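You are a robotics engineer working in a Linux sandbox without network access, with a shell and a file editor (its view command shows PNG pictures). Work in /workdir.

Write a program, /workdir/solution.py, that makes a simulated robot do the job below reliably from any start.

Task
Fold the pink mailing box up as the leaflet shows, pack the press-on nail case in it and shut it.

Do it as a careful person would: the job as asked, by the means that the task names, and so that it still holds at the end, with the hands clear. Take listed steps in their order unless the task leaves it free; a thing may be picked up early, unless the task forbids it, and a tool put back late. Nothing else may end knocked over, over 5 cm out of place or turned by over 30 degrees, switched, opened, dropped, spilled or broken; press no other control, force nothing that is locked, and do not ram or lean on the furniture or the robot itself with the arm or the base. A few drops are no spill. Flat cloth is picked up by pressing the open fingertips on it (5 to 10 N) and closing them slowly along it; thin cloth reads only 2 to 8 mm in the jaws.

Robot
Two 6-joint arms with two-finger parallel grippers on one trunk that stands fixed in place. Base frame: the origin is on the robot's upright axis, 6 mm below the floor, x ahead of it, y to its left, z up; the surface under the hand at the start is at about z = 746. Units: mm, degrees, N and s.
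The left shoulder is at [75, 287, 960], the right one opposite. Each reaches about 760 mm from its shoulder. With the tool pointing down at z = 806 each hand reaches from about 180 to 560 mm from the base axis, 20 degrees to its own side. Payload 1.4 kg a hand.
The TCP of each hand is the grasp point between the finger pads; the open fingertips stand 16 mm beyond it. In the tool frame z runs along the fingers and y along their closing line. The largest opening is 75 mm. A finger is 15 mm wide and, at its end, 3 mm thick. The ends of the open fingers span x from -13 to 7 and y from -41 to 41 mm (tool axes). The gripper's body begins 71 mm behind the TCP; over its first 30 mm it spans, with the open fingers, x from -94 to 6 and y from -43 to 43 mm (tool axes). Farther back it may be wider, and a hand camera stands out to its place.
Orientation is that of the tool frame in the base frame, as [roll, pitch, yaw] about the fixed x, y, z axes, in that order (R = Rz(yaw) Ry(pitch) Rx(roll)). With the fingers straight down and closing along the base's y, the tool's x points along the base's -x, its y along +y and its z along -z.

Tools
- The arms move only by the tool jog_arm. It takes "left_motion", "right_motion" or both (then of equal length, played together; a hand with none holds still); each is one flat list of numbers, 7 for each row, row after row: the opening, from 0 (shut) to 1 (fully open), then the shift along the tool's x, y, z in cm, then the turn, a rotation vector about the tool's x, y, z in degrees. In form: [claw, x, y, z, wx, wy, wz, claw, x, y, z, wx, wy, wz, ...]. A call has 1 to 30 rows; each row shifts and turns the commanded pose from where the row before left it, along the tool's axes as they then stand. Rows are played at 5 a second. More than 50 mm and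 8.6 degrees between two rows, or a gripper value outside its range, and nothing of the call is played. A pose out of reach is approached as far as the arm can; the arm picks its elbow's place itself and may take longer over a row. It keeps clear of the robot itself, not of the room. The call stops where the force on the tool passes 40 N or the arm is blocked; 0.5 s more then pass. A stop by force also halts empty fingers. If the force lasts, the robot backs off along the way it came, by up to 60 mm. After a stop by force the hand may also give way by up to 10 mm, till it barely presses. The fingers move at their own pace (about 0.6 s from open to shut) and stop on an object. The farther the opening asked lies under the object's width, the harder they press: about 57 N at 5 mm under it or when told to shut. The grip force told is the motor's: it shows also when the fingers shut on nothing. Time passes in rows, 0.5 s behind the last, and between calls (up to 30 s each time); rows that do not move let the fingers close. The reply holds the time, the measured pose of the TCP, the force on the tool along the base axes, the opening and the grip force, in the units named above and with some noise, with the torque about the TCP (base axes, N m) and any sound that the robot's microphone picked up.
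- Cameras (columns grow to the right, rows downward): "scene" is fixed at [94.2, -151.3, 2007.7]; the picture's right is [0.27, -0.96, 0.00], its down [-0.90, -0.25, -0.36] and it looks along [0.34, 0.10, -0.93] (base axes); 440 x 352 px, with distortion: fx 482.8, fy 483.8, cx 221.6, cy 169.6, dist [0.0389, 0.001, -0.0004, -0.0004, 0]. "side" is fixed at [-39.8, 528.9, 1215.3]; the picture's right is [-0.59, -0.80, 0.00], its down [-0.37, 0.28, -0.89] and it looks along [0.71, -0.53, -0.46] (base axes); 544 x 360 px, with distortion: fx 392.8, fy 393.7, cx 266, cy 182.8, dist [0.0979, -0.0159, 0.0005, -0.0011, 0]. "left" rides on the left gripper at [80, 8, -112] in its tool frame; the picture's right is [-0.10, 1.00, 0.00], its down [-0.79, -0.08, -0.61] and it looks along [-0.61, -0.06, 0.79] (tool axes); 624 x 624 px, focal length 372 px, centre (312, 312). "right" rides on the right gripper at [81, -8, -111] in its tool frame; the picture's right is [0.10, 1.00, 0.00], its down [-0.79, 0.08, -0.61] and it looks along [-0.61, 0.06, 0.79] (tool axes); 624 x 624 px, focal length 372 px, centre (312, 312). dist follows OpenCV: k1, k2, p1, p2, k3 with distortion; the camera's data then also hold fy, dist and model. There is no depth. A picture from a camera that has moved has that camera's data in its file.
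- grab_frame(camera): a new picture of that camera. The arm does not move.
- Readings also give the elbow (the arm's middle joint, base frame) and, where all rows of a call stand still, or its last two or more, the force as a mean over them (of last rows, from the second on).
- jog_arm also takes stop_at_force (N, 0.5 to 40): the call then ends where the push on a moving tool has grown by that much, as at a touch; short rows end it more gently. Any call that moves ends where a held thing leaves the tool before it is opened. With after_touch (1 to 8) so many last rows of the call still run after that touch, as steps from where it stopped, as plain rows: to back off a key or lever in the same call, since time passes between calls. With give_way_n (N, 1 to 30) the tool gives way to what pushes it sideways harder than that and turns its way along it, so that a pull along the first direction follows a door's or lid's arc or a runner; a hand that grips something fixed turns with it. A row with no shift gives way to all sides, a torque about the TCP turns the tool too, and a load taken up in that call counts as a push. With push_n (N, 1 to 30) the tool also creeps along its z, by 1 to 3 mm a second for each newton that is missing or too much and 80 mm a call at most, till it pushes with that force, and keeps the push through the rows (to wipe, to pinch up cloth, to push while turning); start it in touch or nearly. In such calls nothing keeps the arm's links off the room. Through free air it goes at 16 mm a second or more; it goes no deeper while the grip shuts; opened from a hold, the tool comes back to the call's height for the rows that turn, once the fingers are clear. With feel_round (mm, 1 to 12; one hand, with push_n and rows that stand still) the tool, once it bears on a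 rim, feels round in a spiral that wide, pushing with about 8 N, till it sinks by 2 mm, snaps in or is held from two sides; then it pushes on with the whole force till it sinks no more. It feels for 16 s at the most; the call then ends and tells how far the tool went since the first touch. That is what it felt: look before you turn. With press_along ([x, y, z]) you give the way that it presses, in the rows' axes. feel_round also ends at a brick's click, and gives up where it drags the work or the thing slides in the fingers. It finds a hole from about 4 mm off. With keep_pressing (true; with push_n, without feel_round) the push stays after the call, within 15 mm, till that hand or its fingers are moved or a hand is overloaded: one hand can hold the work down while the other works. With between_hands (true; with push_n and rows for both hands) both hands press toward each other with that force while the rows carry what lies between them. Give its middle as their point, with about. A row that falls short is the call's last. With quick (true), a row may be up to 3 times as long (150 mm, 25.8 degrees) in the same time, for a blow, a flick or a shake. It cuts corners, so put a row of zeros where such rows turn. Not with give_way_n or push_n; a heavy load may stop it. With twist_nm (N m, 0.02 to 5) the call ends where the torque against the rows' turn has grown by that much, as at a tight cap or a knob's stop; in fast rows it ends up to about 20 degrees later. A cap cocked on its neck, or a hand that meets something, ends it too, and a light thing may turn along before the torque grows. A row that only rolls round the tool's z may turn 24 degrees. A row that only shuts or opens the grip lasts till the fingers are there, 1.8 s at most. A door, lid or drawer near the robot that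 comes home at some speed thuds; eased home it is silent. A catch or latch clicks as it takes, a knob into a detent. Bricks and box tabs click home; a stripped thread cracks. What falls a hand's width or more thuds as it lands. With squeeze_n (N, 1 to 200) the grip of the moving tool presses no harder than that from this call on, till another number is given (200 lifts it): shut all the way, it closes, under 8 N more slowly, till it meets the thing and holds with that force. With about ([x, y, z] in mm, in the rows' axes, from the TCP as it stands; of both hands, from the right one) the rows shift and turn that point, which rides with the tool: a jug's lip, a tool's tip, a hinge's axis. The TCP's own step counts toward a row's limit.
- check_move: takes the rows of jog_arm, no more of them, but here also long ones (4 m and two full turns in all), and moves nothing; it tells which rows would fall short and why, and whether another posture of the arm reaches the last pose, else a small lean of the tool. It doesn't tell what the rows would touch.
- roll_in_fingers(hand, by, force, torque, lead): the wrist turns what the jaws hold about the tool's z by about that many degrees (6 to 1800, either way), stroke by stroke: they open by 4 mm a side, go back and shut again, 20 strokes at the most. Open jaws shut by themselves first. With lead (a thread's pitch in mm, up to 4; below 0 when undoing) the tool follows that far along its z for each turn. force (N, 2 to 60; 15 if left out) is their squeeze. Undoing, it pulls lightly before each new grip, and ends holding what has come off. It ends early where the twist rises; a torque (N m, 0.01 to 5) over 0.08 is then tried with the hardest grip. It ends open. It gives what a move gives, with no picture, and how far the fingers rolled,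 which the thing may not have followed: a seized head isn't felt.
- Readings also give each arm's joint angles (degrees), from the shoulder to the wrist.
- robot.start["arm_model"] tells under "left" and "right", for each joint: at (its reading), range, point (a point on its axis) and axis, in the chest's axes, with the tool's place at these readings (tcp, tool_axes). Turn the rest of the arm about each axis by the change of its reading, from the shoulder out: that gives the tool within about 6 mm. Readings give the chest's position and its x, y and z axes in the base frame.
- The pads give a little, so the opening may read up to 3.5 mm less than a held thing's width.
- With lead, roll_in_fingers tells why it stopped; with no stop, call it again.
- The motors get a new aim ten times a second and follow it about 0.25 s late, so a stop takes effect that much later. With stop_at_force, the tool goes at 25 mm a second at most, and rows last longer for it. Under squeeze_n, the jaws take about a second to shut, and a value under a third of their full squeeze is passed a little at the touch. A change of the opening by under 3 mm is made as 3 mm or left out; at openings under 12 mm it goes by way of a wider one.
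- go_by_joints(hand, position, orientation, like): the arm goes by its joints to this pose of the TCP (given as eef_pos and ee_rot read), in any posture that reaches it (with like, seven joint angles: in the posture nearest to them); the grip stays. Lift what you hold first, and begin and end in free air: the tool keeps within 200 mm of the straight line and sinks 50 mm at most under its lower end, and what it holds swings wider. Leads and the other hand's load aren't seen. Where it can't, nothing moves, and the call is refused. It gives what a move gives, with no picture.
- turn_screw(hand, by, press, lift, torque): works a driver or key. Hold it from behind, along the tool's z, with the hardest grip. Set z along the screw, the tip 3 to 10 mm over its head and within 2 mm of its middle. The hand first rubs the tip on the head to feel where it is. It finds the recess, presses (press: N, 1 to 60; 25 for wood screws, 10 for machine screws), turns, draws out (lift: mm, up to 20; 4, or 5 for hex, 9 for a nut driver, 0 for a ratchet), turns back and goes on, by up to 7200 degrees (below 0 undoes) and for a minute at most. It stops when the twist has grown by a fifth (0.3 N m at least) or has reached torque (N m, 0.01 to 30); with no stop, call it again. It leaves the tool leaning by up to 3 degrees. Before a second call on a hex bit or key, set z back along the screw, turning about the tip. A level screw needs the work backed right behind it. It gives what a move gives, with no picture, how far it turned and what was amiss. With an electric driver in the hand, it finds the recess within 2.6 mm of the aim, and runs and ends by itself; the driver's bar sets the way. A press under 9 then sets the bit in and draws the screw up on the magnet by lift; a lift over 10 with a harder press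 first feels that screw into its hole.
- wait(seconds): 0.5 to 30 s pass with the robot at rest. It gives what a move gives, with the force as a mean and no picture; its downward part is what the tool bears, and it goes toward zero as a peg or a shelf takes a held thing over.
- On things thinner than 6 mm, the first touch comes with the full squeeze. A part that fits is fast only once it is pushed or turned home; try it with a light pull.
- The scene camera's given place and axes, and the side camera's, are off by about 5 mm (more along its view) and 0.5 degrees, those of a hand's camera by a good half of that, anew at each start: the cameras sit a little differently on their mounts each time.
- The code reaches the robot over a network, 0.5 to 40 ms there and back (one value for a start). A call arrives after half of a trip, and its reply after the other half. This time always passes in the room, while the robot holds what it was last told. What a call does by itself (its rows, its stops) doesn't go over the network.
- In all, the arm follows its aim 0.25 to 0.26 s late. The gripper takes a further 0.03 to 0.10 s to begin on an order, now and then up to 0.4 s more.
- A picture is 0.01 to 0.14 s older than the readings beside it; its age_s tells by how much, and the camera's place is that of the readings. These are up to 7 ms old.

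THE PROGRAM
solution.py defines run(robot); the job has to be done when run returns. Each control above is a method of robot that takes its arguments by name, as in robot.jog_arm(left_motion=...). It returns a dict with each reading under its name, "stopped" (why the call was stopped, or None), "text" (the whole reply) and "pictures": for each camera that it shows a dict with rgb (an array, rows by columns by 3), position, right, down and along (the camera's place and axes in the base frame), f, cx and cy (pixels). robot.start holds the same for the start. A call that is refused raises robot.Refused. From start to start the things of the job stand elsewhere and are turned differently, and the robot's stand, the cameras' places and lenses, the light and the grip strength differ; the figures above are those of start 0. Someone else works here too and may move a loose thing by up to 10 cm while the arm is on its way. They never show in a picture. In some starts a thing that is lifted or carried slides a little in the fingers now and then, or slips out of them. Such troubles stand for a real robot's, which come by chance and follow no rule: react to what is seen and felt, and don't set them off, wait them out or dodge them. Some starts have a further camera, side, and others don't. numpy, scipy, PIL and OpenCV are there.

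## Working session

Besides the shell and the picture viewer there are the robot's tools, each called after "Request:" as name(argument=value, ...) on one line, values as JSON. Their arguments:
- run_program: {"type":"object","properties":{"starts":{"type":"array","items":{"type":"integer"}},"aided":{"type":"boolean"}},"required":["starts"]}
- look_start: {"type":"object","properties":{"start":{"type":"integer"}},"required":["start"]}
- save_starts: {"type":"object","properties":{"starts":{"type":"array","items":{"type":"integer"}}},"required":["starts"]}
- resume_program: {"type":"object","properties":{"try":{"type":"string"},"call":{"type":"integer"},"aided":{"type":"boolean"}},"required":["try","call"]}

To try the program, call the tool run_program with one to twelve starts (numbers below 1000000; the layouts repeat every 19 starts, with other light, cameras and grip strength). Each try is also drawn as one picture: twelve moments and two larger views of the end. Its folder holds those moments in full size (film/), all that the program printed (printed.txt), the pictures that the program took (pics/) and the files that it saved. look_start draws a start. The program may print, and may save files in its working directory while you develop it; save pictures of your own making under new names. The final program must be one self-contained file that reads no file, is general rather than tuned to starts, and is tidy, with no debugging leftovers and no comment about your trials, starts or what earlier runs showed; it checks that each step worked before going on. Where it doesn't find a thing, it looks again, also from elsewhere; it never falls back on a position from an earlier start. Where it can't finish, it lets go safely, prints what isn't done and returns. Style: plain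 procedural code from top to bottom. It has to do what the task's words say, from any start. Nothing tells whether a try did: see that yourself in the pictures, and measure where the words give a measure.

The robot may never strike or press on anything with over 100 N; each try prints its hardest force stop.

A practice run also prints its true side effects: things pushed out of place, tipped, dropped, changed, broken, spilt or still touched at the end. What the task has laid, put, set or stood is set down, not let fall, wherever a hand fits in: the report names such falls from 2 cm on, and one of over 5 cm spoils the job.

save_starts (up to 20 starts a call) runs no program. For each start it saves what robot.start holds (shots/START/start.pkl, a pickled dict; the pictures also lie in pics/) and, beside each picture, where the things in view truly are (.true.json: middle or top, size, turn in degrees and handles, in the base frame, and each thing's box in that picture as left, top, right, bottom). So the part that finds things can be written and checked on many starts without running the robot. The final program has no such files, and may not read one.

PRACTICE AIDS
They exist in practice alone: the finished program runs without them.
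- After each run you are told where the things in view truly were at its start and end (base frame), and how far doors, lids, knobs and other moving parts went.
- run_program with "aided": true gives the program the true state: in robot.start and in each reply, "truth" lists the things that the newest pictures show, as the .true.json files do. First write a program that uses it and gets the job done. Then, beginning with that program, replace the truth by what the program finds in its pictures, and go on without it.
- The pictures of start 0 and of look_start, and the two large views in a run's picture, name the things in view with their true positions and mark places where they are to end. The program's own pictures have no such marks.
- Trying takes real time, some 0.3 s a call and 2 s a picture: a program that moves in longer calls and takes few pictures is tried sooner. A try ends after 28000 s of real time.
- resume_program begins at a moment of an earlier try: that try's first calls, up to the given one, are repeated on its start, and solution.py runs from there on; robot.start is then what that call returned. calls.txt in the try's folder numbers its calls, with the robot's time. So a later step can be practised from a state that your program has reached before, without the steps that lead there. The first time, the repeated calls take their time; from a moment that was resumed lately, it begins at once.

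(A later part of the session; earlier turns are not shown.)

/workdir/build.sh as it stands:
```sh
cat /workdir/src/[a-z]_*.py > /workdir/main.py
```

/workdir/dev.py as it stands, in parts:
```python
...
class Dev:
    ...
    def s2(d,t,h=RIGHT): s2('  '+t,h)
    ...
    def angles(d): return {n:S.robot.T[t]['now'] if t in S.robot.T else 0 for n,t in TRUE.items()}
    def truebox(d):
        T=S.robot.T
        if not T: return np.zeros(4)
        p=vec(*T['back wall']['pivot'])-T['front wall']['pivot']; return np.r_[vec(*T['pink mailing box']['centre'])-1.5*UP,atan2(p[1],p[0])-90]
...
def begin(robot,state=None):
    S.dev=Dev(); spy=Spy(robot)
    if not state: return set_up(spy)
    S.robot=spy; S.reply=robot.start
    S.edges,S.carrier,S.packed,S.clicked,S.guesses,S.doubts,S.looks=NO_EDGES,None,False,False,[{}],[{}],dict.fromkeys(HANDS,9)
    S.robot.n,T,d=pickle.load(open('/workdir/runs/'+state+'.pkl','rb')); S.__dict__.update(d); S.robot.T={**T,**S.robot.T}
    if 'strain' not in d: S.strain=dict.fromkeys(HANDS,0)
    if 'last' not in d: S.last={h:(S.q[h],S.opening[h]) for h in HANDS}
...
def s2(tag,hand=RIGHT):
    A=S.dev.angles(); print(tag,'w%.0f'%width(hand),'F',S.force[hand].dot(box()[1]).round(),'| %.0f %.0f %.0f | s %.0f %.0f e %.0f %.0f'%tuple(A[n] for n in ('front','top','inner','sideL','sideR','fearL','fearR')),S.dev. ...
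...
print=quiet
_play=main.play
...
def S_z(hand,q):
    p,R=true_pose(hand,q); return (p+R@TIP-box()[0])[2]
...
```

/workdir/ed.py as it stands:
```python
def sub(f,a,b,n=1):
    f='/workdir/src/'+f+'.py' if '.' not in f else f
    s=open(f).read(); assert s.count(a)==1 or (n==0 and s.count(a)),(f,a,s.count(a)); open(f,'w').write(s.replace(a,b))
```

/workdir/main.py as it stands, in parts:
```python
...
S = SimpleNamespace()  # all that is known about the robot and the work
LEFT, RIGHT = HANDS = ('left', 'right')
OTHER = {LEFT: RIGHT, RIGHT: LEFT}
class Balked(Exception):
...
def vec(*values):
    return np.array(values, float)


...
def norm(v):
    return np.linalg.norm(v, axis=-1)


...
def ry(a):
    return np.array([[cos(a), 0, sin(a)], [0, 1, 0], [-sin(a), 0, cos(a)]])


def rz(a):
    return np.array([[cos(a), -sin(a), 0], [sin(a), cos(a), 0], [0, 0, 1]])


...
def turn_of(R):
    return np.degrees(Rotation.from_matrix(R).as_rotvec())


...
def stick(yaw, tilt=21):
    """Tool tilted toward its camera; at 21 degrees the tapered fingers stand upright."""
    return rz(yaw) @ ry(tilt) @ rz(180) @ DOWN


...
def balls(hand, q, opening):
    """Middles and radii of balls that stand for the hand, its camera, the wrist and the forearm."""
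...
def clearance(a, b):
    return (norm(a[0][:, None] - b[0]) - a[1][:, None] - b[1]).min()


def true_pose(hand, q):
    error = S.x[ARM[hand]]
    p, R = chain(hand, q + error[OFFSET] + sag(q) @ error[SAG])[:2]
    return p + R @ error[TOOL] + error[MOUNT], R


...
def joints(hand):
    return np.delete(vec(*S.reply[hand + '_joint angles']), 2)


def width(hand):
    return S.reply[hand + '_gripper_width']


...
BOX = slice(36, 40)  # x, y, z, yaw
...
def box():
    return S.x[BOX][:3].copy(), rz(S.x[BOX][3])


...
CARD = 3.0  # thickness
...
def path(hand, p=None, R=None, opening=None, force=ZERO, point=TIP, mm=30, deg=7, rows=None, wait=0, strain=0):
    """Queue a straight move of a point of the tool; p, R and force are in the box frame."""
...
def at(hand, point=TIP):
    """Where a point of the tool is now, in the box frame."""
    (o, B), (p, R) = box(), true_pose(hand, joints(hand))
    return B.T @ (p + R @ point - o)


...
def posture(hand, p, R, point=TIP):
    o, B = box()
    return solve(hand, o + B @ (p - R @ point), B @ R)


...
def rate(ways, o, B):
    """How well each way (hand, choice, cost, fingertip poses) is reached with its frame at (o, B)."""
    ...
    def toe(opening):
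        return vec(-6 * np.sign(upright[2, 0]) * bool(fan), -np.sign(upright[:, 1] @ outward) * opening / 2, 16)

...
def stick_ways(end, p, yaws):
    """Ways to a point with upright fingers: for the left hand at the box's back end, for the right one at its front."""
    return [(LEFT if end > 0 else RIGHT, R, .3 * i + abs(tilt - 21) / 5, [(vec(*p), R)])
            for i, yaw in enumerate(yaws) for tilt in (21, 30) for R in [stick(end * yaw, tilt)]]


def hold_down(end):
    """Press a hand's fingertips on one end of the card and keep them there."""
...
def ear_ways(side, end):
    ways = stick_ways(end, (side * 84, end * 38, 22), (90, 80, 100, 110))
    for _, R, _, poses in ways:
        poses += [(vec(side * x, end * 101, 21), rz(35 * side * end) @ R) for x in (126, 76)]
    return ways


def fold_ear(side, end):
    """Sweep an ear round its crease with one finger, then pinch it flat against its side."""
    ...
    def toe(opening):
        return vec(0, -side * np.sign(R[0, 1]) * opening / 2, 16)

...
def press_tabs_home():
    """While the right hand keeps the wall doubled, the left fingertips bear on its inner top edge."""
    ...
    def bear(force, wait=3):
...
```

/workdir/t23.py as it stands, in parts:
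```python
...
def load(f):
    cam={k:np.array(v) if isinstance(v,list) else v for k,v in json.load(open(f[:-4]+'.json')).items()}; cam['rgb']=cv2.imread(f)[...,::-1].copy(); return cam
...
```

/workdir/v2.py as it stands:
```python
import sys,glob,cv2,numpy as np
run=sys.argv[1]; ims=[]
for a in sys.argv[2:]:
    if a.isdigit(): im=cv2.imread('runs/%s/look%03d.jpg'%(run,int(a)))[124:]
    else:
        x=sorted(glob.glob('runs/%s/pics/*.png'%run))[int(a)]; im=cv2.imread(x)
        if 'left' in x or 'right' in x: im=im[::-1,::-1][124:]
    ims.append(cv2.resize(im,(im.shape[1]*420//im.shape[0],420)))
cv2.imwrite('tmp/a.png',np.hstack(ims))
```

View /workdir/tmp/a.png

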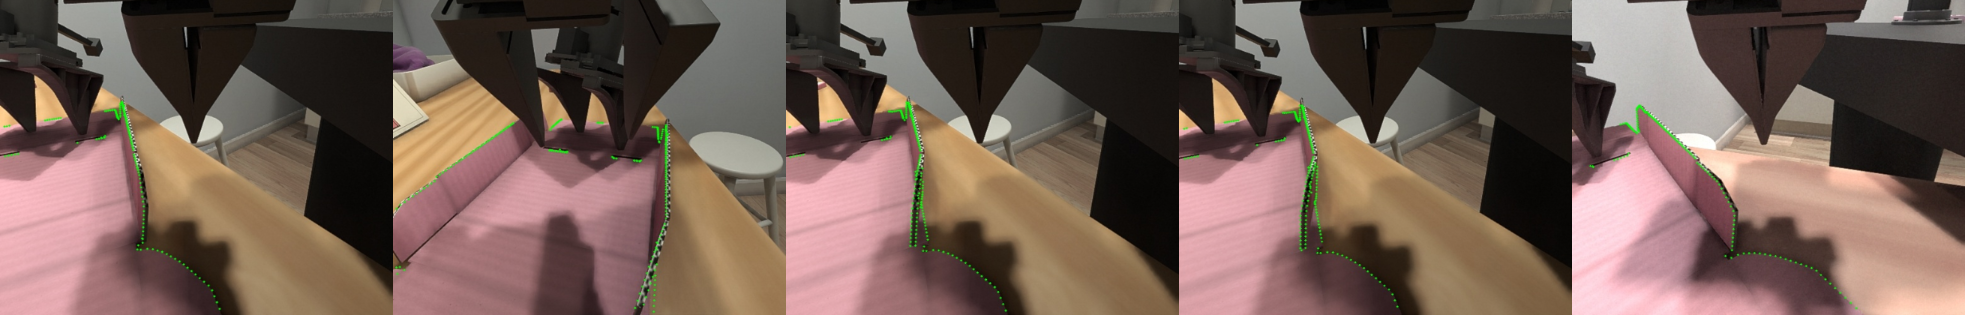

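```bash
cd /workdir; cat > solution.py <<'E'
import sys; sys.path.insert(0,'/workdir')
from dev import *
import dev
@guard
def run(robot):
    begin(robot,'096_start45/s7')
    hold_down(-1)
    def play(hand,squeeze=None):
        Q=S.queue
        if min(S_z(hand,q) for q,_ in Q)>60: return dev._play(hand,squeeze)
        for i in range(0,len(Q),2):
            S.queue=Q[i:i+2]; dev._play(hand,squeeze); A=S.dev.angles()
            print('    ',at(hand).round(),'w%.0f'%width(hand),'%.0f %.0f'%(A['bearL'],A['sideL']),'F',(box()[1].T@S.reply[hand+'_wrist_force']).round(),S.dev.truebox().round(),at(RIGHT).round())
    main.play=play
    fold_ear(-1,1)
E
```

```text
(no output)
```

Request:
resume_program(try="096_start45", call=135, aided=true)

```text
start 45: the program ran to its end; ended at 326 s after 29 calls; force stops 0; side effects: nail box front is still touched; nail box roll is still touched; picture: runs/097_start45/film.png
truly, at the start (base frame, mm): pink mailing box middle [517.0, 9.0, 734.0], turned 48.0 degrees; press-on nail case middle [643.0, -288.0, 744.0], turned -94.0 degrees; pink mailing box inside top [515.0, 11.0, 736.0], turned 48.0 degrees; pink mailing box left lid wing middle [318.0, 56.0, 734.0], turned to 0.0 degrees (shut 90.0, open 0.0); pink mailing box lid middle [386.0, 127.0, 734.0], turned to 0.0 degrees (shut 90.0, open 0.0); pink mailing box lid flap middle [325.0, 182.0, 734.0], turned to 0.0 degrees (shut 90.0, open 0.0); pink mailing box left back ear middle [377.0, -10.0, 734.0], turned to 0.0 degrees (shut 90.0, open 0.0); pink mailing box back wall middle [449.0, 70.0, 734.0], turned to -0.0 degrees (shut 90.0, open 0.0); pink mailing box right lid wing middle [449.0, 202.0, 734.0], turned to 0.0 degrees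 (shut 90.0, open 0.0); pink mailing box right back ear middle [522.0, 150.0, 734.0], turned to 0.0 degrees (shut 90.0, open 0.0); pink mailing box left side middle [444.0, -71.0, 734.0], turned to 0.0 degrees (shut 90.0, open 0.0); pink mailing box right side middle [589.0, 90.0, 734.0], turned to 0.0 degrees (shut 90.0, open 0.0); pink mailing box left front ear middle [513.0, -133.0, 734.0], turned to -0.0 degrees (shut 90.0, open 0.0); pink mailing box front wall middle [584.0, -51.0, 734.0], turned to -0.0 degrees (shut 90.0, open 0.0); pink mailing box wall top middle [602.0, -68.0, 734.0], turned to -0.0 degrees (shut 90.0, open 0.0); pink mailing box right front ear middle [658.0, 28.0, 734.0], turned to -0.0 degrees (shut 90.0, open 0.0)
truly, at the end (base frame, mm): pink mailing box middle [419.0, 43.0, 735.0], turned 13.0 degrees; press-on nail case middle [643.0, -288.0, 744.0], turned -94.0 degrees; pink mailing box inside top [419.0, 45.0, 736.0], turned 13.0 degrees; pink mailing box front wall middle [439.0, -46.0, 734.0], turned to 0.1 degrees (shut 90.0, open 0.0); pink mailing box wall top middle [445.0, -70.0, 734.0], turned to 0.0 degrees (shut 90.0, open 0.0); pink mailing box inner wall middle [450.0, -94.0, 735.0], turned to 0.0 degrees (shut 90.0, open 0.0); pink mailing box left front ear middle [351.0, -68.0, 756.0], turned to -1.2 degrees (shut 90.0, open 0.0); pink mailing box left back ear middle [316.0, 112.0, 757.0], turned to 11.6 degrees (shut 90.0, open 0.0); pink mailing box right front ear middle [529.0, -28.0, 755.0], turned to -1.2 degrees (shut 90.0, open 0.0); pink mailing box back wall middle [399.0, 132.0, 735.0], turned to -0.4 degrees (shut 90.0, open 0.0); pink mailing box left side middle [331.0, 23.0, 756.0], turned to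 80.2 degrees (shut 90.0, open 0.0); pink mailing box right side middle [508.0, 63.0, 756.0], turned to 78.2 degrees (shut 90.0, open 0.0); pink mailing box lid middle [380.0, 215.0, 735.0], turned to 0.3 degrees (shut 90.0, open 0.0); pink mailing box right back ear middle [489.0, 151.0, 756.0], turned to -1.2 degrees (shut 90.0, open 0.0); pink mailing box left lid wing middle [284.0, 196.0, 735.0], turned to 0.1 degrees (shut 90.0, open 0.0); pink mailing box right lid wing middle [476.0, 239.0, 735.0], turned to 0.0 degrees (shut 90.0, open 0.0)
truly, parts that move: pink mailing box left lid wing turns from 90 (shut) to 0 (open) degrees: 0 at the start, 0 to 0.1 on the way, 0.1 at the end; pink mailing box lid turns from 90 (shut) to 0 (open) degrees: 0 at the start, -0.6 to 5.3 on the way, 0.3 at the end; pink mailing box lid flap turns from 90 (shut) to 0 (open) degrees: 0 at the start, 0 to 0.1 on the way, 0.1 at the end; pink mailing box left back ear turns from 90 (shut) to 0 (open) degrees: 0 at the start, -11.9 to 28.5 on the way, 11.6 at the end; pink mailing box back wall turns from 90 (shut) to 0 (open) degrees: -0 at the start, -6.9 to 0.1 on the way, -0.4 at the end; pink mailing box right lid wing turns from 90 (shut) to 0 (open) degrees: 0 at the start, 0 to 0 on the way, 0 at the end; pink mailing box right back ear turns from 90 (shut) to 0 (open) degrees: 0 at the start, -7.9 to 0.1 on the way, -1.2 at the end; pink mailing box left side turns from 90 (shut) to 0 (open) degrees: 0 at the start, 0 to 139.8 on the way, 80.2 at the end
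```

```bash
cd /workdir; cat runs/097_start45/dev.txt | cut -c1-150
```

```text
  low score 5 (0)
     [-130.  101.   43.] w0 -1 80 F [-1.  0.  1.] [416.  46. 734.  15.] [-11. -92.  -3.]
     [-130.  100.   17.] w0 -1 80 F [0. 1. 1.] [416.  46. 734.  15.] [-11. -92.  -3.]
     [-104.   99.   18.] w0 -1 80 F [-1.  0. -1.] [416.  46. 734.  15.] [-11. -92.  -3.]
     [-83.  98.  18.] w0 15 90 F [-2. -0. -0.] [416.  46. 734.  15.] [-11. -92.  -3.]
     [-80.  96.  20.] w14 26 99 F [ 0.  1. -1.] [416.  46. 734.  15.] [-11. -92.  -3.]
     [-93.  90.  19.] w41 28 101 F [0. 2. 1.] [418.  45. 734.  13.] [-11. -93.  -3.]
     [-101.   78.   17.] w59 27 105 F [-4. 10. 12.] [419.  44. 734.  13.] [-11. -94.  -3.]
     [-103.   71.   13.] w60 26 106 F [-4.  9. 10.] [419.  44. 734.  13.] [-11. -94.  -3.]
     [-107.   67.    9.] w60 24 108 F [-4. 11.  8.] [419.  44. 734.  13.] [-11. -94.  -3.]
     [-101.   66.    9.] w42 17 107 F [-3.  4.  2.] [419.  43. 734.  13.] [-12. -95.  -3.]
     [-96.  68.   7.] w26 12 107 F [-2.  3.  1.] [419.  43. 734.  13.] [-12. -95.  -3.]
     [-91.  48.  15.] w10 12 99 F [ 0. -1. -1.] [419.  43. 734.  13.] [-12. -95.  -3.]
     [-90.  45.  17.] w0 12 93 F [-1.  0. -1.] [419.  43. 734.  13.] [-12. -95.  -3.]
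     [-90.  45.  17.] w0 12 93 F [-1. -0. -0.] [419.  43. 734.  13.] [-12. -95.  -3.]
     [-97.  42.  18.] w28 12 101 F [-0. -1.  0.] [419.  43. 734.  13.] [-12. -95.  -3.]
     [-104.   39.   18.] w52 12 110 F [-3. -1.  0.] [419.  43. 734.  13.] [-12. -95.  -3.]
     [-101.   39.   40.] w52 12 104 F [-1. -2. -2.] [419.  43. 734.  13.] [-12. -95.  -3.]
     [-88.  36.  65.] w52 12 80 F [-0.  1. -2.] [419.  43. 734.  13.] [-12. -95.  -3.]
     [-90.  40.  87.] w52 12 80 F [-0. -0. -2.] [419.  43. 734.  13.] [-12. -95.  -3.]
     [-51.  49.  90.] w52 12 80 F [-1.  1. -1.] [419.  43. 734.  13.] [-12. -95.  -3.]
     [-33.  53.  92.] w52 12 80 F [-2.  1. -0.] [419.  43. 734.  13.] [-12. -95.  -3.]
  bearL est 14 true 12  max 12 side 93 w 0
```

```bash
cd /workdir; cat > t28.py <<'E'
from dev import *
import glob
rows=[]
for f in sorted(glob.glob('runs/09[46]_*/s7.pkl')):
    n,T,d=pickle.load(open(f,'rb')); S.__dict__.update(d)
    out=[]
    for side,end in ((-1,1),(1,1),(-1,-1),(1,-1)):
        h=LEFT if end>0 else RIGHT
        W=ear_ways(side,end); i=rate(W,*box()).argmax()
        m=[min(posture(h,vec(side*x,end*101,z),rz(t*side*end)@stick(end*90))[1] for x,z in ((126,21),(76,21),(126,70))) for t in (25,35,45)]
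        m2=min(posture(h,vec(side*x,end*101,z),ry(8*side)@rz(35*side*end)@stick(end*90))[1] for x,z in ((118,21),(76,21),(118,70)))
        out.append('%3d/%d %s %3.0f'%((90,80,100,110)[i//2],(21,30)[i%2],' '.join('%3.0f'%a for a in m),m2))
    print(f[5:16],S.x[BOX][[0,1,3]].round(),' | '.join(out))
E
python3 t28.py
```

```text
094_start19 [422.  55.  15.]  90/21  15  16  17  12 |  90/21  46  49  51  36 | 110/21  17   6  -4   8 | 110/30 -15 -12  -9 -25
094_start20 [418.  57.  16.]  90/21  12  12  13   8 |  90/21  47  49  48  37 | 110/21  21  11   1  12 | 110/30 -10  -6  -3 -20
094_start22 [402.  54.  15.]  80/30   6   7   8   3 |  90/21  52  49  44  43 |  90/21  23  13   2  14 | 110/30  -4  -1   2 -15
094_start25 [401.  47.  15.]  80/30   7   7   8   3 |  90/21  53  48  44  45 | 110/21  18   8  -3   9 | 110/30  -3   1   3 -13
094_start27 [406.  58.  14.]  80/21  10  11  12   7 |  90/21  53  52  48  43 |  90/21  26  16   5  17 | 110/30  -7  -3  -1 -17
094_start28 [413.  47.  15.]  80/21  10  10  11   7 |  90/21  51  53  48  41 |  90/21  23  13   2  14 | 110/30  -6  -3  -0 -17
094_start30 [405.  50.  15.]  80/21   9   9  11   5 |  90/21  53  50  45  44 | 110/21  19   8  -2  10 | 110/30  -6  -3   0 -16
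094_start37 [400.  56.  16.]  80/30   5   6   7   2 |  90/21  53  47  43  52 | 100/21  21  10   0  12 | 110/30  -9  -6  -3 -20
096_start42 [400.  91.  14.]  80/30   7   8   9   4 |  90/21  55  50  45  46 |  90/21  26  16   5  17 | 110/30 -13 -10  -8 -23
096_start45 [407.  45.  14.]  80/30   8   9  10   5 |  90/21  50  51  47  41 |  90/21  24  14   4  15 | 110/30  -1   2   5 -11
096_start48 [397.  54.  14.]  80/30   8   9  10   4 |  90/21  52  50  45  44 |  90/21  26  16   5  17 | 110/30  -2   1   4 -13
096_start50 [410.  58.  16.]  80/21  10  10  12   6 |  90/21  53  51  46  43 |  90/21  23  12   2  14 | 110/30 -10  -7  -4 -20
096_start54 [403.  52.  15.]  80/30   8   9  10   5 |  90/21  51  50  45  42 | 100/21  22  12   1  13 | 110/30  -3   0   3 -13
```

```bash
cd /workdir; python3 - <<'E'
from ed import sub
sub('f_fold','''# The sweeping fingertip's way round the back right corner: x, y, turn of the tool, opening, push, rows
SWEEP = ((126, 101, 35, 0, (0, 0), 4), (102, 101, 35, 0, (0, 0), 2), (76, 100, 35, 0, (1.5, 0), 3),
         (71, 95, 32, 14, (1.5, 1), 1), (67, 89, 26, 28, (1, 1.5), 1), (65, 82, 19, 42, (.5, 2), 1),
         (64, 75, 12, 56, (0, 2), 1), (63, 62, 0, 60, (0, 2), 2), (62, 45, 0, 60, (-1, 2), 3),
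         (62, 45, 0, 51, (-1, 2), 1), (62, 44, 0, 42, (0, 0), 1))''','''# The sweeping fingertip's way round the back right corner: x, y, turn and lean of the tool, opening, push, rows
SWEEP = ((126, 101, 35, 0, 0, (0, 0), 4), (102, 101, 35, 8, 0, (0, 0), 2), (76, 100, 35, 15, 0, (1.5, 0), 3),
         (71, 95, 32, 15, 14, (1.5, 1), 1), (67, 89, 26, 12, 28, (1, 1.5), 1), (65, 82, 19, 8, 42, (.5, 2), 1),
         (64, 75, 12, 4, 56, (0, 2), 1), (63, 62, 0, 0, 60, (0, 2), 2), (62, 45, 0, 0, 60, (-1, 2), 3),
         (62, 45, 0, 0, 51, (-1, 2), 1), (62, 44, 0, 0, 42, (0, 0), 1))''')
sub('f_fold','''    for x, y, turn, opening, push, rows in SWEEP:
        force = -corner * [*push, 0]
        path(hand, corner * [x, y, 21], rz(turn * side * end) @ R, opening, force, toe(opening), rows=rows)''','''    for x, y, turn, a, opening, push, rows in SWEEP:
        tool = ry(a * side) @ rz(turn * side * end) @ R
        path(hand, corner * [x, y, 21], tool, opening, -corner * [*push, 0], toe(opening), rows=rows)''')
E
sh build.sh
```

```text
(no output)
```

Request:
resume_program(try="096_start45", call=135, aided=true)

```text
start 45: the program ran to its end; ended at 326 s after 29 calls; force stops 0; side effects: nail box front is still touched; nail box inner is still touched; picture: runs/098_start45/film.png
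truly, at the start (base frame, mm): pink mailing box middle [517.0, 9.0, 734.0], turned 48.0 degrees; press-on nail case middle [643.0, -288.0, 744.0], turned -94.0 degrees; pink mailing box inside top [515.0, 11.0, 736.0], turned 48.0 degrees; pink mailing box left lid wing middle [318.0, 56.0, 734.0], turned to 0.0 degrees (shut 90.0, open 0.0); pink mailing box lid middle [386.0, 127.0, 734.0], turned to 0.0 degrees (shut 90.0, open 0.0); pink mailing box lid flap middle [325.0, 182.0, 734.0], turned to 0.0 degrees (shut 90.0, open 0.0); pink mailing box left back ear middle [377.0, -10.0, 734.0], turned to 0.0 degrees (shut 90.0, open 0.0); pink mailing box back wall middle [449.0, 70.0, 734.0], turned to -0.0 degrees (shut 90.0, open 0.0); pink mailing box right lid wing middle [449.0, 202.0, 734.0], turned to 0.0 degrees (shut 90.0, open 0.0); pink mailing box right back ear middle [522.0, 150.0, 734.0], turned to 0.0 degrees (shut 90.0, open 0.0); pink mailing box left side middle [444.0, -71.0, 734.0], turned to 0.0 degrees (shut 90.0, open 0.0); pink mailing box right side middle [589.0, 90.0, 734.0], turned to 0.0 degrees (shut 90.0, open 0.0); pink mailing box left front ear middle [513.0, -133.0, 734.0], turned to -0.0 degrees (shut 90.0, open 0.0); pink mailing box front wall middle [584.0, -51.0, 734.0], turned to -0.0 degrees (shut 90.0, open 0.0); pink mailing box wall top middle [602.0, -68.0, 734.0], turned to -0.0 degrees (shut 90.0, open 0.0); pink mailing box right front ear middle [658.0, 28.0, 734.0], turned to -0.0 degrees (shut 90.0, open 0.0)
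truly, at the end (base frame, mm): pink mailing box middle [416.0, 46.0, 735.0], turned 15.0 degrees; press-on nail case middle [643.0, -288.0, 744.0], turned -94.0 degrees; pink mailing box inside top [415.0, 48.0, 736.0], turned 15.0 degrees; pink mailing box front wall middle [439.0, -42.0, 734.0], turned to 0.1 degrees (shut 90.0, open 0.0); pink mailing box wall top middle [445.0, -66.0, 734.0], turned to 0.0 degrees (shut 90.0, open 0.0); pink mailing box inner wall middle [451.0, -89.0, 735.0], turned to 0.0 degrees (shut 90.0, open 0.0); pink mailing box left back ear middle [333.0, 90.0, 762.0], turned to 94.7 degrees (shut 90.0, open 0.0); pink mailing box left front ear middle [350.0, -67.0, 755.0], turned to -1.2 degrees (shut 90.0, open 0.0); pink mailing box right front ear middle [528.0, -20.0, 755.0], turned to -1.2 degrees (shut 90.0, open 0.0); pink mailing box back wall middle [393.0, 134.0, 735.0], turned to -0.2 degrees (shut 90.0, open 0.0); pink mailing box left side middle [327.0, 23.0, 755.0], turned to 74.8 degrees (shut 90.0, open 0.0); pink mailing box right side middle [504.0, 69.0, 756.0], turned to 78.3 degrees (shut 90.0, open 0.0); pink mailing box right back ear middle [481.0, 157.0, 756.0], turned to -1.2 degrees (shut 90.0, open 0.0); pink mailing box lid middle [371.0, 217.0, 735.0], turned to 0.1 degrees (shut 90.0, open 0.0); pink mailing box left lid wing middle [275.0, 194.0, 735.0], turned to 0.0 degrees (shut 90.0, open 0.0); pink mailing box right lid wing middle [465.0, 244.0, 735.0], turned to 0.0 degrees (shut 90.0, open 0.0)
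truly, parts that move: pink mailing box left lid wing turns from 90 (shut) to 0 (open) degrees: 0 at the start, 0 to 0.1 on the way, 0 at the end; pink mailing box lid turns from 90 (shut) to 0 (open) degrees: 0 at the start, 0 to 0.1 on the way, 0.1 at the end; pink mailing box lid flap turns from 90 (shut) to 0 (open) degrees: 0 at the start, 0 to 0 on the way, 0 at the end; pink mailing box left back ear turns from 90 (shut) to 0 (open) degrees: 0 at the start, -1.2 to 172 on the way, 94.7 at the end; pink mailing box back wall turns from 90 (shut) to 0 (open) degrees: -0 at the start, -0.5 to -0 on the way, -0.2 at the end; pink mailing box right lid wing turns from 90 (shut) to 0 (open) degrees: 0 at the start, 0 to 0 on the way, 0 at the end; pink mailing box right back ear turns from 90 (shut) to 0 (open) degrees: 0 at the start, -1.2 to 0 on the way, -1.2 at the end; pink mailing box left side turns from 90 (shut) to 0 (open) degrees: 0 at the start, 0 to 89 on the way, 74.8 at the end
```

```bash
cd /workdir; cat runs/098_start45/dev.txt | cut -c1-90
```

```text
  low score 5 (0)
     [-131.  101.   42.] w0 -1 80 F [0. 0. 2.] [416.  46. 734.  15.] [-11. -92.  -2.]
     [-131.  100.   17.] w0 -1 80 F [-0.  0.  0.] [416.  46. 734.  15.] [-11. -92.  -2.]
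     [-106.   99.   20.] w0 -1 80 F [ 0. -1. -1.] [416.  46. 734.  15.] [-11. -92.  -2.]
     [-85.  99.  19.] w0 13 84 F [-1. -0.  0.] [416.  46. 734.  15.] [-11. -92.  -2.]
     [-78.  95.  17.] w14 38 86 F [0. 2. 0.] [416.  46. 734.  15.] [-11. -92.  -2.]
     [-83.  73.  20.] w42 86 86 F [-0.  2.  1.] [416.  46. 734.  15.] [-11. -92.  -2.]
     [-91.  50.  23.] w60 115 85 F [-1.  2.  1.] [416.  46. 734.  15.] [-12. -92.  -3.]
     [-92.  36.  23.] w60 130 81 F [-1.  3.  2.] [416.  46. 734.  15.] [-11. -93.  -3.]
     [-94.  24.  23.] w60 142 79 F [-1.  2. -0.] [416.  46. 734.  15.] [-12. -92.  -3.]
     [-81.  33.  21.] w43 135 76 F [ 0. -1.  1.] [416.  46. 734.  15.] [-11. -93.  -3.]
     [-79.  32.  22.] w26 148 87 F [ 0. -3. -1.] [416.  46. 734.  15.] [-11. -93.  -3.]
     [-85.  32.  23.] w12 172 89 F [ 2. -3. -0.] [416.  46. 734.  15.] [-11. -93.  -3.]
     [-84.  33.  23.] w12 172 89 F [-0.  0. -0.] [416.  46. 734.  15.] [-11. -93.  -3.]
     [-84.  33.  23.] w12 172 89 F [-0.  1. -0.] [416.  46. 734.  15.] [-11. -93.  -3.]
     [-88.  37.  22.] w28 146 78 F [ 2. -1. -1.] [416.  46. 734.  15.] [-11. -93.  -3.]
     [-88.  36.  22.] w52 129 78 F [ 0.  0. -1.] [416.  46. 734.  15.] [-11. -93.  -3.]
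     [-90.  39.  42.] w52 122 75 F [ 0. -0. -1.] [416.  46. 734.  15.] [-11. -93.  -3.]
     [-88.  40.  64.] w52 95 75 F [-1. -0. -2.] [416.  46. 734.  15.] [-11. -93.  -3.]
     [-88.  42.  86.] w52 95 75 F [-0.  0. -2.] [416.  46. 734.  15.] [-11. -93.  -3.]
     [-51.  50.  90.] w52 95 75 F [-0.  0.  0.] [416.  46. 734.  15.] [-11. -93.  -3.]
     [-34.  54.  91.] w52 95 75 F [-2.  1. -0.] [416.  46. 734.  15.] [-11. -93.  -3.]
  bearL est 96 true 95  max 172 side 89 w 12
```

```bash
cd /workdir; cat > t29.py <<'E'
from dev import *
import glob
for f in sorted(glob.glob('runs/09[46]_*/s7.pkl')):
    n,T,d=pickle.load(open(f,'rb')); S.__dict__.update(d)
    out=[]
    for side,end in ((-1,1),(1,1),(-1,-1),(1,-1)):
        h=LEFT if end>0 else RIGHT; o=OTHER[h]
        W=ear_ways(side,end); R=W[rate(W,*box()).argmax()][1]; m=[]
        for y in (95,104):
            V=stick_ways(-end,vec(0,-end*y,CARD),(90,120,150,180)); j=rate(V,*box()).argmax()
            a=balls(o,posture(o,*V[j][3][0])[0],75)
            m.append(clearance(a,balls(h,posture(h,vec(side*92,end*28,21),R)[0],60)))
        out.append('%d: %3.0f %3.0f'%(j,*m))
    print(f[5:16],' | '.join(out))
E
python3 t29.py; python3 v2.py 096_start50 139 142 144; ls runs/096_start50/look1[3-5]*.jpg | tr '\n' ' '
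```

```text
094_start19 2:   9  12 | 2:  35  43 | 0:  19  27 | 0:  16  24
094_start20 2:  -7  -5 | 2:  25  34 | 0:  21  28 | 0:  20  25
094_start22 2:  20  24 | 2:  37  40 | 0:  11  19 | 0:  20  26
094_start25 2:  19  23 | 2:  36  43 | 0:  25  32 | 0:  16  23
094_start27 2:  29  31 | 2:  27  29 | 0:   8  15 | 0:  15  21
094_start28 2:  20  21 | 2:  36  39 | 0:  14  22 | 0:  21  27
094_start30 2:  18  18 | 2:  30  38 | 0:  17  25 | 0:  10  17
094_start37 2:  43  46 | 2:  27  28 | 0:  18  26 | 0:  16  22
096_start42 2:  28  31 | 2:  34  36 | 0:   0   7 | 0:   7  14
096_start45 2:   6   9 | 2:  21  30 | 0:   7  11 | 0:  17  21
096_start48 2:  26  29 | 2:  35  37 | 0:   7  15 | 0:  18  24
096_start50 2:  18  17 | 2:  35  39 | 0:   6  12 | 0:  15  20
096_start54 2:  12  17 | 2:  35  44 | 0:  13  21 | 0:  19  25
runs/096_start50/look139.jpg runs/096_start50/look142.jpg runs/096_start50/look146.jpg runs/096_start50/look149.jpg runs/096_start50/look151.jpg runs/096_start50/look154.jpg runs/096_start50/look158.jpg [ WARN:0@0.016] global loadsave.cpp:275 findDecoder imread_('runs/096_start50/look144.jpg'): can't open/read file: check file path/integrity
Traceback (most recent call last):
  File "/workdir/v2.py", line 4, in <module>
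    if a.isdigit(): im=cv2.imread('runs/%s/look%03d.jpg'%(run,int(a)))[124:]
                       ~~~~~~~~~~~~~~~~~~~~~~~~~~~~~~~~~~~~~~~~~~~~~~~^^^^^^
TypeError: 'NoneType' object is not subscriptable
```

```bash
cd /workdir; sed -i 's/096_start45/096_start50/; s/    main.play=play/    main.play=play; main.SWEEP=[(*r[:3],0,*r[4:]) for r in SWEEP]/; s/at(RIGHT).round())/at(RIGHT).round(),"%.0f"%room(hand,joints(hand)))/' solution.py
```

```text
(no output)
```

Request:
resume_program(try="096_start50", call=122, aided=true)

```text
start 50: the program ran to its end; ended at 290 s after 29 calls; force stops 0; side effects: nail box front is still touched; nail box roll is still touched; picture: runs/099_start50/film.png
truly, at the start (base frame, mm): pink mailing box middle [442.0, 228.0, 742.0], turned 76.0 degrees; press-on nail case middle [663.0, -12.0, 752.0], turned -56.0 degrees; pink mailing box inside top [440.0, 229.0, 744.0], turned 76.0 degrees; pink mailing box back wall middle [354.0, 250.0, 742.0], turned to -0.0 degrees (shut 90.0, open 0.0); pink mailing box lid middle [270.0, 270.0, 742.0], turned to 0.0 degrees (shut 90.0, open 0.0); pink mailing box left lid wing middle [245.0, 175.0, 742.0], turned to 0.0 degrees (shut 90.0, open 0.0); pink mailing box left back ear middle [329.0, 145.0, 742.0], turned to 0.0 degrees (shut 90.0, open 0.0); pink mailing box right lid wing middle [291.0, 366.0, 742.0], turned to 0.0 degrees (shut 90.0, open 0.0); pink mailing box lid flap middle [192.0, 289.0, 742.0], turned to 0.0 degrees (shut 90.0, open 0.0); pink mailing box right back ear middle [380.0, 354.0, 742.0], turned to 0.0 degrees (shut 90.0, open 0.0); pink mailing box left side middle [416.0, 123.0, 742.0], turned to 0.0 degrees (shut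 90.0, open 0.0); pink mailing box right side middle [467.0, 333.0, 742.0], turned to 0.0 degrees (shut 90.0, open 0.0); pink mailing box front wall middle [530.0, 207.0, 742.0], turned to -0.0 degrees (shut 90.0, open 0.0); pink mailing box left front ear middle [507.0, 101.0, 742.0], turned to -0.0 degrees (shut 90.0, open 0.0); pink mailing box wall top middle [554.0, 201.0, 742.0], turned to -0.0 degrees (shut 90.0, open 0.0); pink mailing box right front ear middle [557.0, 311.0, 742.0], turned to -0.0 degrees (shut 90.0, open 0.0)
truly, at the end (base frame, mm): pink mailing box middle [418.0, 58.0, 742.0], turned 15.0 degrees; press-on nail case middle [663.0, -12.0, 752.0], turned -56.0 degrees; pink mailing box inside top [417.0, 60.0, 744.0], turned 15.0 degrees; pink mailing box front wall middle [442.0, -30.0, 742.0], turned to 0.0 degrees (shut 90.0, open 0.0); pink mailing box wall top middle [448.0, -54.0, 742.0], turned to 0.0 degrees (shut 90.0, open 0.0); pink mailing box inner wall middle [455.0, -77.0, 742.0], turned to 0.0 degrees (shut 90.0, open 0.0); pink mailing box left back ear middle [335.0, 101.0, 770.0], turned to 95.9 degrees (shut 90.0, open 0.0); pink mailing box left front ear middle [353.0, -56.0, 763.0], turned to -1.2 degrees (shut 90.0, open 0.0); pink mailing box right front ear middle [531.0, -7.0, 763.0], turned to -1.2 degrees (shut 90.0, open 0.0); pink mailing box back wall middle [394.0, 145.0, 743.0], turned to -0.1 degrees (shut 90.0, open 0.0); pink mailing box left side middle [329.0, 34.0, 763.0], turned to 74.8 degrees (shut 90.0, open 0.0); pink mailing box right side middle [506.0, 82.0, 764.0], turned to 78.3 degrees (shut 90.0, open 0.0); pink mailing box right back ear middle [482.0, 169.0, 763.0], turned to -1.3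 degrees (shut 90.0, open 0.0); pink mailing box lid middle [371.0, 228.0, 742.0], turned to 0.0 degrees (shut 90.0, open 0.0); pink mailing box left lid wing middle [276.0, 205.0, 742.0], turned to 0.0 degrees (shut 90.0, open 0.0); pink mailing box right lid wing middle [465.0, 256.0, 742.0], turned to 0.0 degrees (shut 90.0, open 0.0)
truly, parts that move: pink mailing box back wall turns from 90 (shut) to 0 (open) degrees: -0 at the start, -1.8 to -0 on the way, -0.1 at the end; pink mailing box lid turns from 90 (shut) to 0 (open) degrees: 0 at the start, 0 to 1.4 on the way, 0 at the end; pink mailing box left lid wing turns from 90 (shut) to 0 (open) degrees: 0 at the start, 0 to 0 on the way, 0 at the end; pink mailing box left back ear turns from 90 (shut) to 0 (open) degrees: 0 at the start, -10 to 172 on the way, 95.9 at the end; pink mailing box right lid wing turns from 90 (shut) to 0 (open) degrees: 0 at the start, 0 to 0 on the way, 0 at the end; pink mailing box lid flap turns from 90 (shut) to 0 (open) degrees: 0 at the start, 0 to 0 on the way, 0 at the end; pink mailing box right back ear turns from 90 (shut) to 0 (open) degrees: 0 at the start, -7.1 to 0 on the way, -1.3 at the end; pink mailing box left side turns from 90 (shut) to 0 (open) degrees: 0 at the start, 0 to 139.4 on the way, 74.8 at the end
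```

```bash
cd /workdir; cat runs/099_start50/dev.txt | cut -c1-130 | head -16
```

```text
     [-127.  103.   41.] w0 -1 80 F [-2.  1. -0.] [417.  59. 740.  16.] [ -9. -95.  -1.] 66
     [-127.  102.   17.] w0 -1 80 F [1. 0. 1.] [417.  59. 740.  16.] [ -9. -95.  -1.] 52
     [-103.  101.   19.] w0 7 80 F [-1.  0.  1.] [417.  59. 740.  16.] [ -9. -95.  -1.] 68
     [-82.  99.  19.] w0 24 89 F [-3.  0.  1.] [417.  59. 740.  16.] [ -9. -95.  -1.] 56
     [-73.  95.  20.] w14 46 94 F [ 0. -1. -2.] [417.  59. 742.  16.] [ -9. -95.  -1.] 52
     [-89.  96.  20.] w42 50 94 F [-1.  5.  3.] [417.  58. 742.  16.] [ -9. -95.  -1.] 54
     [-93.  67.  21.] w60 109 90 F [ 1. -1. -0.] [418.  58. 742.  15.] [ -9. -95.  -1.] 40
     [-92.  49.  22.] w60 128 83 F [-1.  2.  1.] [418.  58. 740.  15.] [ -9. -95.  -1.] 29
     [-94.  36.  22.] w60 141 77 F [-0.  2.  1.] [418.  58. 740.  15.] [ -9. -95.  -1.] 20
     [-81.  42.  19.] w42 134 75 F [-1.  2.  0.] [418.  58. 740.  15.] [ -9. -95.  -1.] 16
     [-78.  39.  19.] w26 143 86 F [ 1. -0.  0.] [418.  58. 740.  15.] [ -9. -95.  -2.] 11
     [-85.  38.  19.] w7 172 90 F [1. 0. 4.] [418.  58. 740.  15.] [ -9. -95.  -2.] 13
     [-85.  38.  20.] w6 172 90 F [-1. -1.  0.] [418.  58. 740.  15.] [ -9. -95.  -2.] 13
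     [-85.  38.  20.] w6 172 90 F [-0.  0.  0.] [418.  58. 740.  15.] [ -9. -95.  -2.] 13
     [-86.  38.  21.] w28 150 78 F [ 2. -2. -1.] [418.  58. 740.  15.] [ -9. -95.  -2.] 15
     [-87.  40.  19.] w52 135 78 F [-0.  1. -2.] [418.  58. 740.  15.] [ -9. -95.  -2.] 16
```

```bash
cd /workdir; python3 - <<'E'
from ed import sub
sub('f_fold',"p = vec(0, end * 95, CARD)","p = vec(4, end * 102, CARD)")
import glob,re
no=[];yes=[];fin=[]
for f in sorted(glob.glob('runs/0[89]*/dev.txt')):
    L=open(f).read().split('\n')
    for i,l in enumerate(L):
        if l.startswith('    pinch'):
            a=tuple(map(int,l.split('|')[1].split()))
            last='-28.' in L[i+1] and 'pinch' not in L[i+2]
            (yes if last else no).append(a[1:])
            if last:
                j=max(k for k in range(i) if '-8.]' in L[k] and 'press' in L[k])
                fin.append((L[i+1].split('|')[1],f[5:16],L[j][8:26],L[i+1][8:26]))
print('no',sorted(set(no))[-14:]); print('yes',sorted(set(yes)))
for x in sorted(fin): print(*x)
E
```

```text
no [(72, 109), (73, 106), (73, 107), (74, 106), (77, 103), (78, 102), (79, 101), (79, 102), (88, 92), (91, 90), (93, 87), (94, 85), (94, 87), (95, 86)]
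yes [(-5, 14), (72, 108), (80, 98), (80, 99), (80, 100), (81, 98), (81, 99), (82, 97), (82, 98), (83, 96), (83, 97), (84, 95), (84, 96), (85, 95), (85, 96), (86, 94), (87, 93), (87, 94), (89, 92), (90, 91), (91, 89), (95, 86)]
 74 4 33  093_start9/ [ 61. -55.  46.] w [ 53. -48.  27.] w
 89 89 92  092_start3/ [ 60. -58.  45.] w [ 57. -53.  34.] w
 89 91 90  089_start1/ [ 61. -58.  46.] w [ 57. -54.  33.] w
 89 91 90  094_start20 [ 66. -62.  48.] w [ 62. -58.  35.] w
 89 95 86  089_start5/ [ 60. -60.  43.] w [ 56. -56.  32.] w
 89 95 86  089_start5/ [ 60. -61.  44.] w [ 56. -57.  32.] w
 90 74 106  093_start14 [ 64. -60.  46.] w [ 59. -55.  30.] w
 90 81 98  089_start2/ [ 59. -60.  48.] w [ 55. -54.  32.] w
 90 82 98  089_start6/ [ 61. -62.  48.] w [ 57. -57.  34.] w
 90 84 97  096_start45 [ 62. -64.  45.] w [ 57. -59.  33.] w
 90 87 94  092_start15 [ 60. -58.  47.] w [ 56. -53.  32.] w
 90 89 92  096_start42 [ 67. -62.  45.] w [ 60. -58.  30.] w
 90 90 90  092_start5/ [ 59. -56.  44.] w [ 54. -52.  31.] w
 90 90 90  092_start7/ [ 60. -61.  47.] w [ 56. -55.  32.] w
 90 90 90  093_start35 [ 65. -56.  46.] w [ 62. -49.  30.] w
 90 90 90  094_start22 [ 62. -59.  46.] w [ 57. -55.  35.] w
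 90 90 90  096_start50 [ 62. -62.  46.] w [ 58. -56.  31.] w
 90 90 90  096_start54 [ 65. -61.  45.] w [ 62. -56.  30.] w
 90 90 91  089_start5/ [ 59. -60.  47.] w [ 54. -54.  33.] w
 90 90 91  093_start17 [ 64. -59.  49.] w [ 60. -52.  32.] w
 90 90 91  093_start9/ [ 65. -58.  49.] w [ 62. -52.  33.] w
 90 90 91  094_start25 [ 66. -61.  45.] w [ 61. -56.  31.] w
 90 90 91  094_start28 [ 67. -60.  46.] w [ 64. -55.  33.] w
 90 90 91  096_start48 [ 65. -62.  45.] w [ 61. -55.  30.] w
 90 91 89  094_start27 [ 64. -63.  45.] w [ 58. -58.  30.] w
 90 92 88  094_start19 [ 65. -61.  45.] w [ 61. -54.  28.] w
 90 92 89  092_start16 [ 60. -57.  46.] w [ 56. -50.  31.] w
 90 92 89  093_start12 [ 61. -60.  45.] w [ 57. -55.  30.] w
 90 93 87  092_start2/ [ 60. -61.  49.] w [ 58. -53.  31.] w
 90 93 88  092_start4/ [ 60. -56.  58.] w [ 53. -47.  29.] w
 90 93 88  093_start13 [ 63. -58.  44.] w [ 59. -53.  25.] w
 90 93 88  093_start34 [ 65. -60.  45.] w [ 60. -54.  30.] w
 90 94 87  093_start10 [ 62. -59.  46.] w [ 59. -53.  30.] w
 90 94 87  093_start14 [ 64. -60.  46.] w [ 59. -53.  27.] w
 91 90 90  092_start18 [ 55. -61.  44.] w [ 49. -56.  28.] w
 91 90 91  089_start8/ [ 59. -58.  46.] w [ 54. -53.  29.] w
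 91 90 91  094_start30 [ 65. -60.  45.] w [ 62. -54.  30.] w
 91 90 91  094_start37 [ 62. -62.  43.] w [ 57. -57.  26.] w
```

```bash
cd /workdir; grep 'MARK pinched' runs/096_start45/dev.txt; python3 - <<'E'
from ed import sub
sub('f_fold',"""    bear(28, 10)
""","""    for force in (28, 28, 28, 31, 31, 34, 34):
        bear(force, 10)
        print('  F', S.reply['left_wrist_force'], turn_of(box()[1].T @ true_pose(LEFT, joints(LEFT))[1] @ stick(-120, 0).T))  #dev
""")
E
sh build.sh; cat > solution.py <<'E'
import sys; sys.path.insert(0,'/workdir')
from dev import *
@guard
def run(robot):
    begin(robot,'096_start45/pinched'); press_tabs_home(); s2('  end')
E
python3 - <<'E'
import pickle,glob,numpy as np
for f in sorted(glob.glob('/workdir/runs/09[2346]_*/pinched.pkl')):
    n=pickle.load(open(f,'rb'))[0]; L=pickle.load(open(f.replace('pinched','log'),'rb'))
    print('%.0f'%max(np.linalg.norm(r['left_wrist_force']) for r in L if n<r['n']<n+16),end=' ')
E
```

```text
  MARK pinched 258
30 29 28 30 30 31 28 29 28 29 30 30 28 31 27 30 30 30 29 30 29 30 28 29 29 30 29 29 29 
```

Request:
resume_program(try="096_start45", call=258, aided=true)

```text
start 45: the program ran to its end; ended at 678 s after 18 calls; force stops 0; side effects: none; picture: runs/100_start45/film.png
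truly, at the start (base frame, mm): pink mailing box middle [517.0, 9.0, 734.0], turned 48.0 degrees; press-on nail case middle [643.0, -288.0, 744.0], turned -94.0 degrees; pink mailing box inside top [515.0, 11.0, 736.0], turned 48.0 degrees; pink mailing box left lid wing middle [318.0, 56.0, 734.0], turned to 0.0 degrees (shut 90.0, open 0.0); pink mailing box lid middle [386.0, 127.0, 734.0], turned to 0.0 degrees (shut 90.0, open 0.0); pink mailing box lid flap middle [325.0, 182.0, 734.0], turned to 0.0 degrees (shut 90.0, open 0.0); pink mailing box left back ear middle [377.0, -10.0, 734.0], turned to 0.0 degrees (shut 90.0, open 0.0); pink mailing box back wall middle [449.0, 70.0, 734.0], turned to -0.0 degrees (shut 90.0, open 0.0); pink mailing box right lid wing middle [449.0, 202.0, 734.0], turned to 0.0 degrees (shut 90.0, open 0.0); pink mailing box right back ear middle [522.0, 150.0, 734.0], turned to 0.0 degrees (shut 90.0, open 0.0); pink mailing box left side middle [444.0, -71.0, 734.0], turned to 0.0 degrees (shut 90.0, open 0.0); pink mailing box right side middle [589.0, 90.0, 734.0], turned to 0.0 degrees (shut 90.0, open 0.0); pink mailing box left front ear middle [513.0, -133.0, 734.0], turned to -0.0 degrees (shut 90.0, open 0.0); pink mailing box front wall middle [584.0, -51.0, 734.0], turned to -0.0 degrees (shut 90.0, open 0.0); pink mailing box wall top middle [602.0, -68.0, 734.0], turned to -0.0 degrees (shut 90.0, open 0.0); pink mailing box right front ear middle [658.0, 28.0, 734.0], turned to -0.0 degrees (shut 90.0, open 0.0)
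truly, at the end (base frame, mm): pink mailing box middle [414.0, 54.0, 735.0], turned 15.0 degrees; press-on nail case middle [643.0, -288.0, 744.0], turned -94.0 degrees; pink mailing box inside top [414.0, 56.0, 736.0], turned 15.0 degrees; pink mailing box wall top middle [432.0, -10.0, 778.0], turned to 88.1 degrees (shut 90.0, open 0.0); pink mailing box inner wall middle [431.0, -6.0, 757.0], turned to 90.9 degrees (shut 90.0, open 0.0); pink mailing box front wall middle [433.0, -13.0, 756.0], turned to 89.3 degrees (shut 90.0, open 0.0); pink mailing box right front ear middle [490.0, 6.0, 756.0], turned to 89.5 degrees (shut 90.0, open 0.0); pink mailing box left front ear middle [374.0, -25.0, 756.0], turned to 89.5 degrees (shut 90.0, open 0.0); pink mailing box right side middle [498.0, 77.0, 756.0], turned to 89.1 degrees (shut 90.0, open 0.0); pink mailing box left side middle [331.0, 31.0, 756.0], turned to 89.1 degrees (shut 90.0, open 0.0); pink mailing box right back ear middle [457.0, 134.0, 756.0], turned to 91.2 degrees (shut 90.0, open 0.0); pink mailing box left back ear middle [337.0, 100.0, 756.0], turned to 92.0 degrees (shut 90.0, open 0.0); pink mailing box back wall middle [390.0, 142.0, 735.0], turned to -0.0 degrees (shut 90.0, open 0.0); pink mailing box lid middle [368.0, 224.0, 735.0], turned to 0.0 degrees (shut 90.0, open 0.0); pink mailing box right lid wing middle [462.0, 253.0, 735.0], turned to 0.1 degrees (shut 90.0, open 0.0); pink mailing box left lid wing middle [272.0, 201.0, 735.0], turned to 0.2 degrees (shut 90.0, open 0.0)
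truly, parts that move: pink mailing box left lid wing turns from 90 (shut) to 0 (open) degrees: 0 at the start, 0 to 0.2 on the way, 0.2 at the end; pink mailing box lid turns from 90 (shut) to 0 (open) degrees: 0 at the start, -0.1 to 0.4 on the way, 0 at the end; pink mailing box lid flap turns from 90 (shut) to 0 (open) degrees: 0 at the start, 0 to 0.1 on the way, 0.1 at the end; pink mailing box left back ear turns from 90 (shut) to 0 (open) degrees: 0 at the start, -1.2 to 172 on the way, 92 at the end; pink mailing box back wall turns from 90 (shut) to 0 (open) degrees: -0 at the start, -0.8 to 0.3 on the way, -0 at the end; pink mailing box right lid wing turns from 90 (shut) to 0 (open) degrees: 0 at the start, 0 to 0.1 on the way, 0.1 at the end; pink mailing box right back ear turns from 90 (shut) to 0 (open) degrees: 0 at the start, -1.2 to 172 on the way, 91.2 at the end; pink mailing box left side turns from 90 (shut) to 0 (open) degrees: 0 at the start, 0 to 98.5 on the way, 89.1 at the end
```

```bash
cd /workdir; cat runs/100_start45/dev.txt | cut -c1-90
```

```text
  press [ 62. -65.  46.] w17 F [ 0.  0. -8.] | 90 68 112 | s 88 92 e 90 90 [414.  54.  16.
  press [ 60. -63.  42.] w17 F [  0.   0. -20.] | 90 68 112 | s 88 92 e 90 90 [414.  54.  
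  SOUND 264 heard click, click
    pinch w13 F [0. 0. 0.] | 90 81 99 | s 89 89 e 90 90 [414.  54.  16.]
  press [ 57. -59.  32.] w17 F [  0.   0. -28.] | 91 86 95 | s 89 89 e 90 90 [414.  54.  1
  F [0.1, 0.4, 27.5] [-10.    5.4   0. ]
  press [ 58. -59.  32.] w17 F [  0.   0. -28.] | 90 87 93 | s 89 89 e 90 90 [414.  54.  1
  F [-0.8, 1.0, 31.3] [-10.1   5.2  -0. ]
  press [ 58. -59.  32.] w17 F [  0.   0. -28.] | 90 88 93 | s 89 89 e 90 90 [414.  54.  1
  F [-1.7, 0.6, 31.1] [-10.1   5.2  -0. ]
  press [ 58. -60.  32.] w17 F [  0.   0. -31.] | 90 89 92 | s 89 89 e 90 90 [414.  54.  1
  F [-0.4, 0.4, 35.7] [-10.1   5.2  -0.1]
  press [ 57. -60.  31.] w17 F [  0.   0. -31.] | 90 89 92 | s 89 89 e 90 90 [414.  54.  1
  F [0.4, 0.4, 36.6] [-10.1   5.2  -0.1]
  press [ 56. -59.  30.] w17 F [  0.   0. -34.] | 90 90 91 | s 89 89 e 90 90 [415.  54.  1
  F [-3.0, 1.3, 38.5] [-9.9  5.3 -0.2]
  press [ 56. -59.  30.] w17 F [  0.   0. -34.] | 90 90 91 | s 89 89 e 90 90 [415.  54.  1
  F [-2.4, 1.9, 37.3] [-9.9  5.3 -0.1]
  end w75 F [0. 0. 0.] | 89 88 91 | s 89 89 e 90 90 [414.  54.  16.]
```

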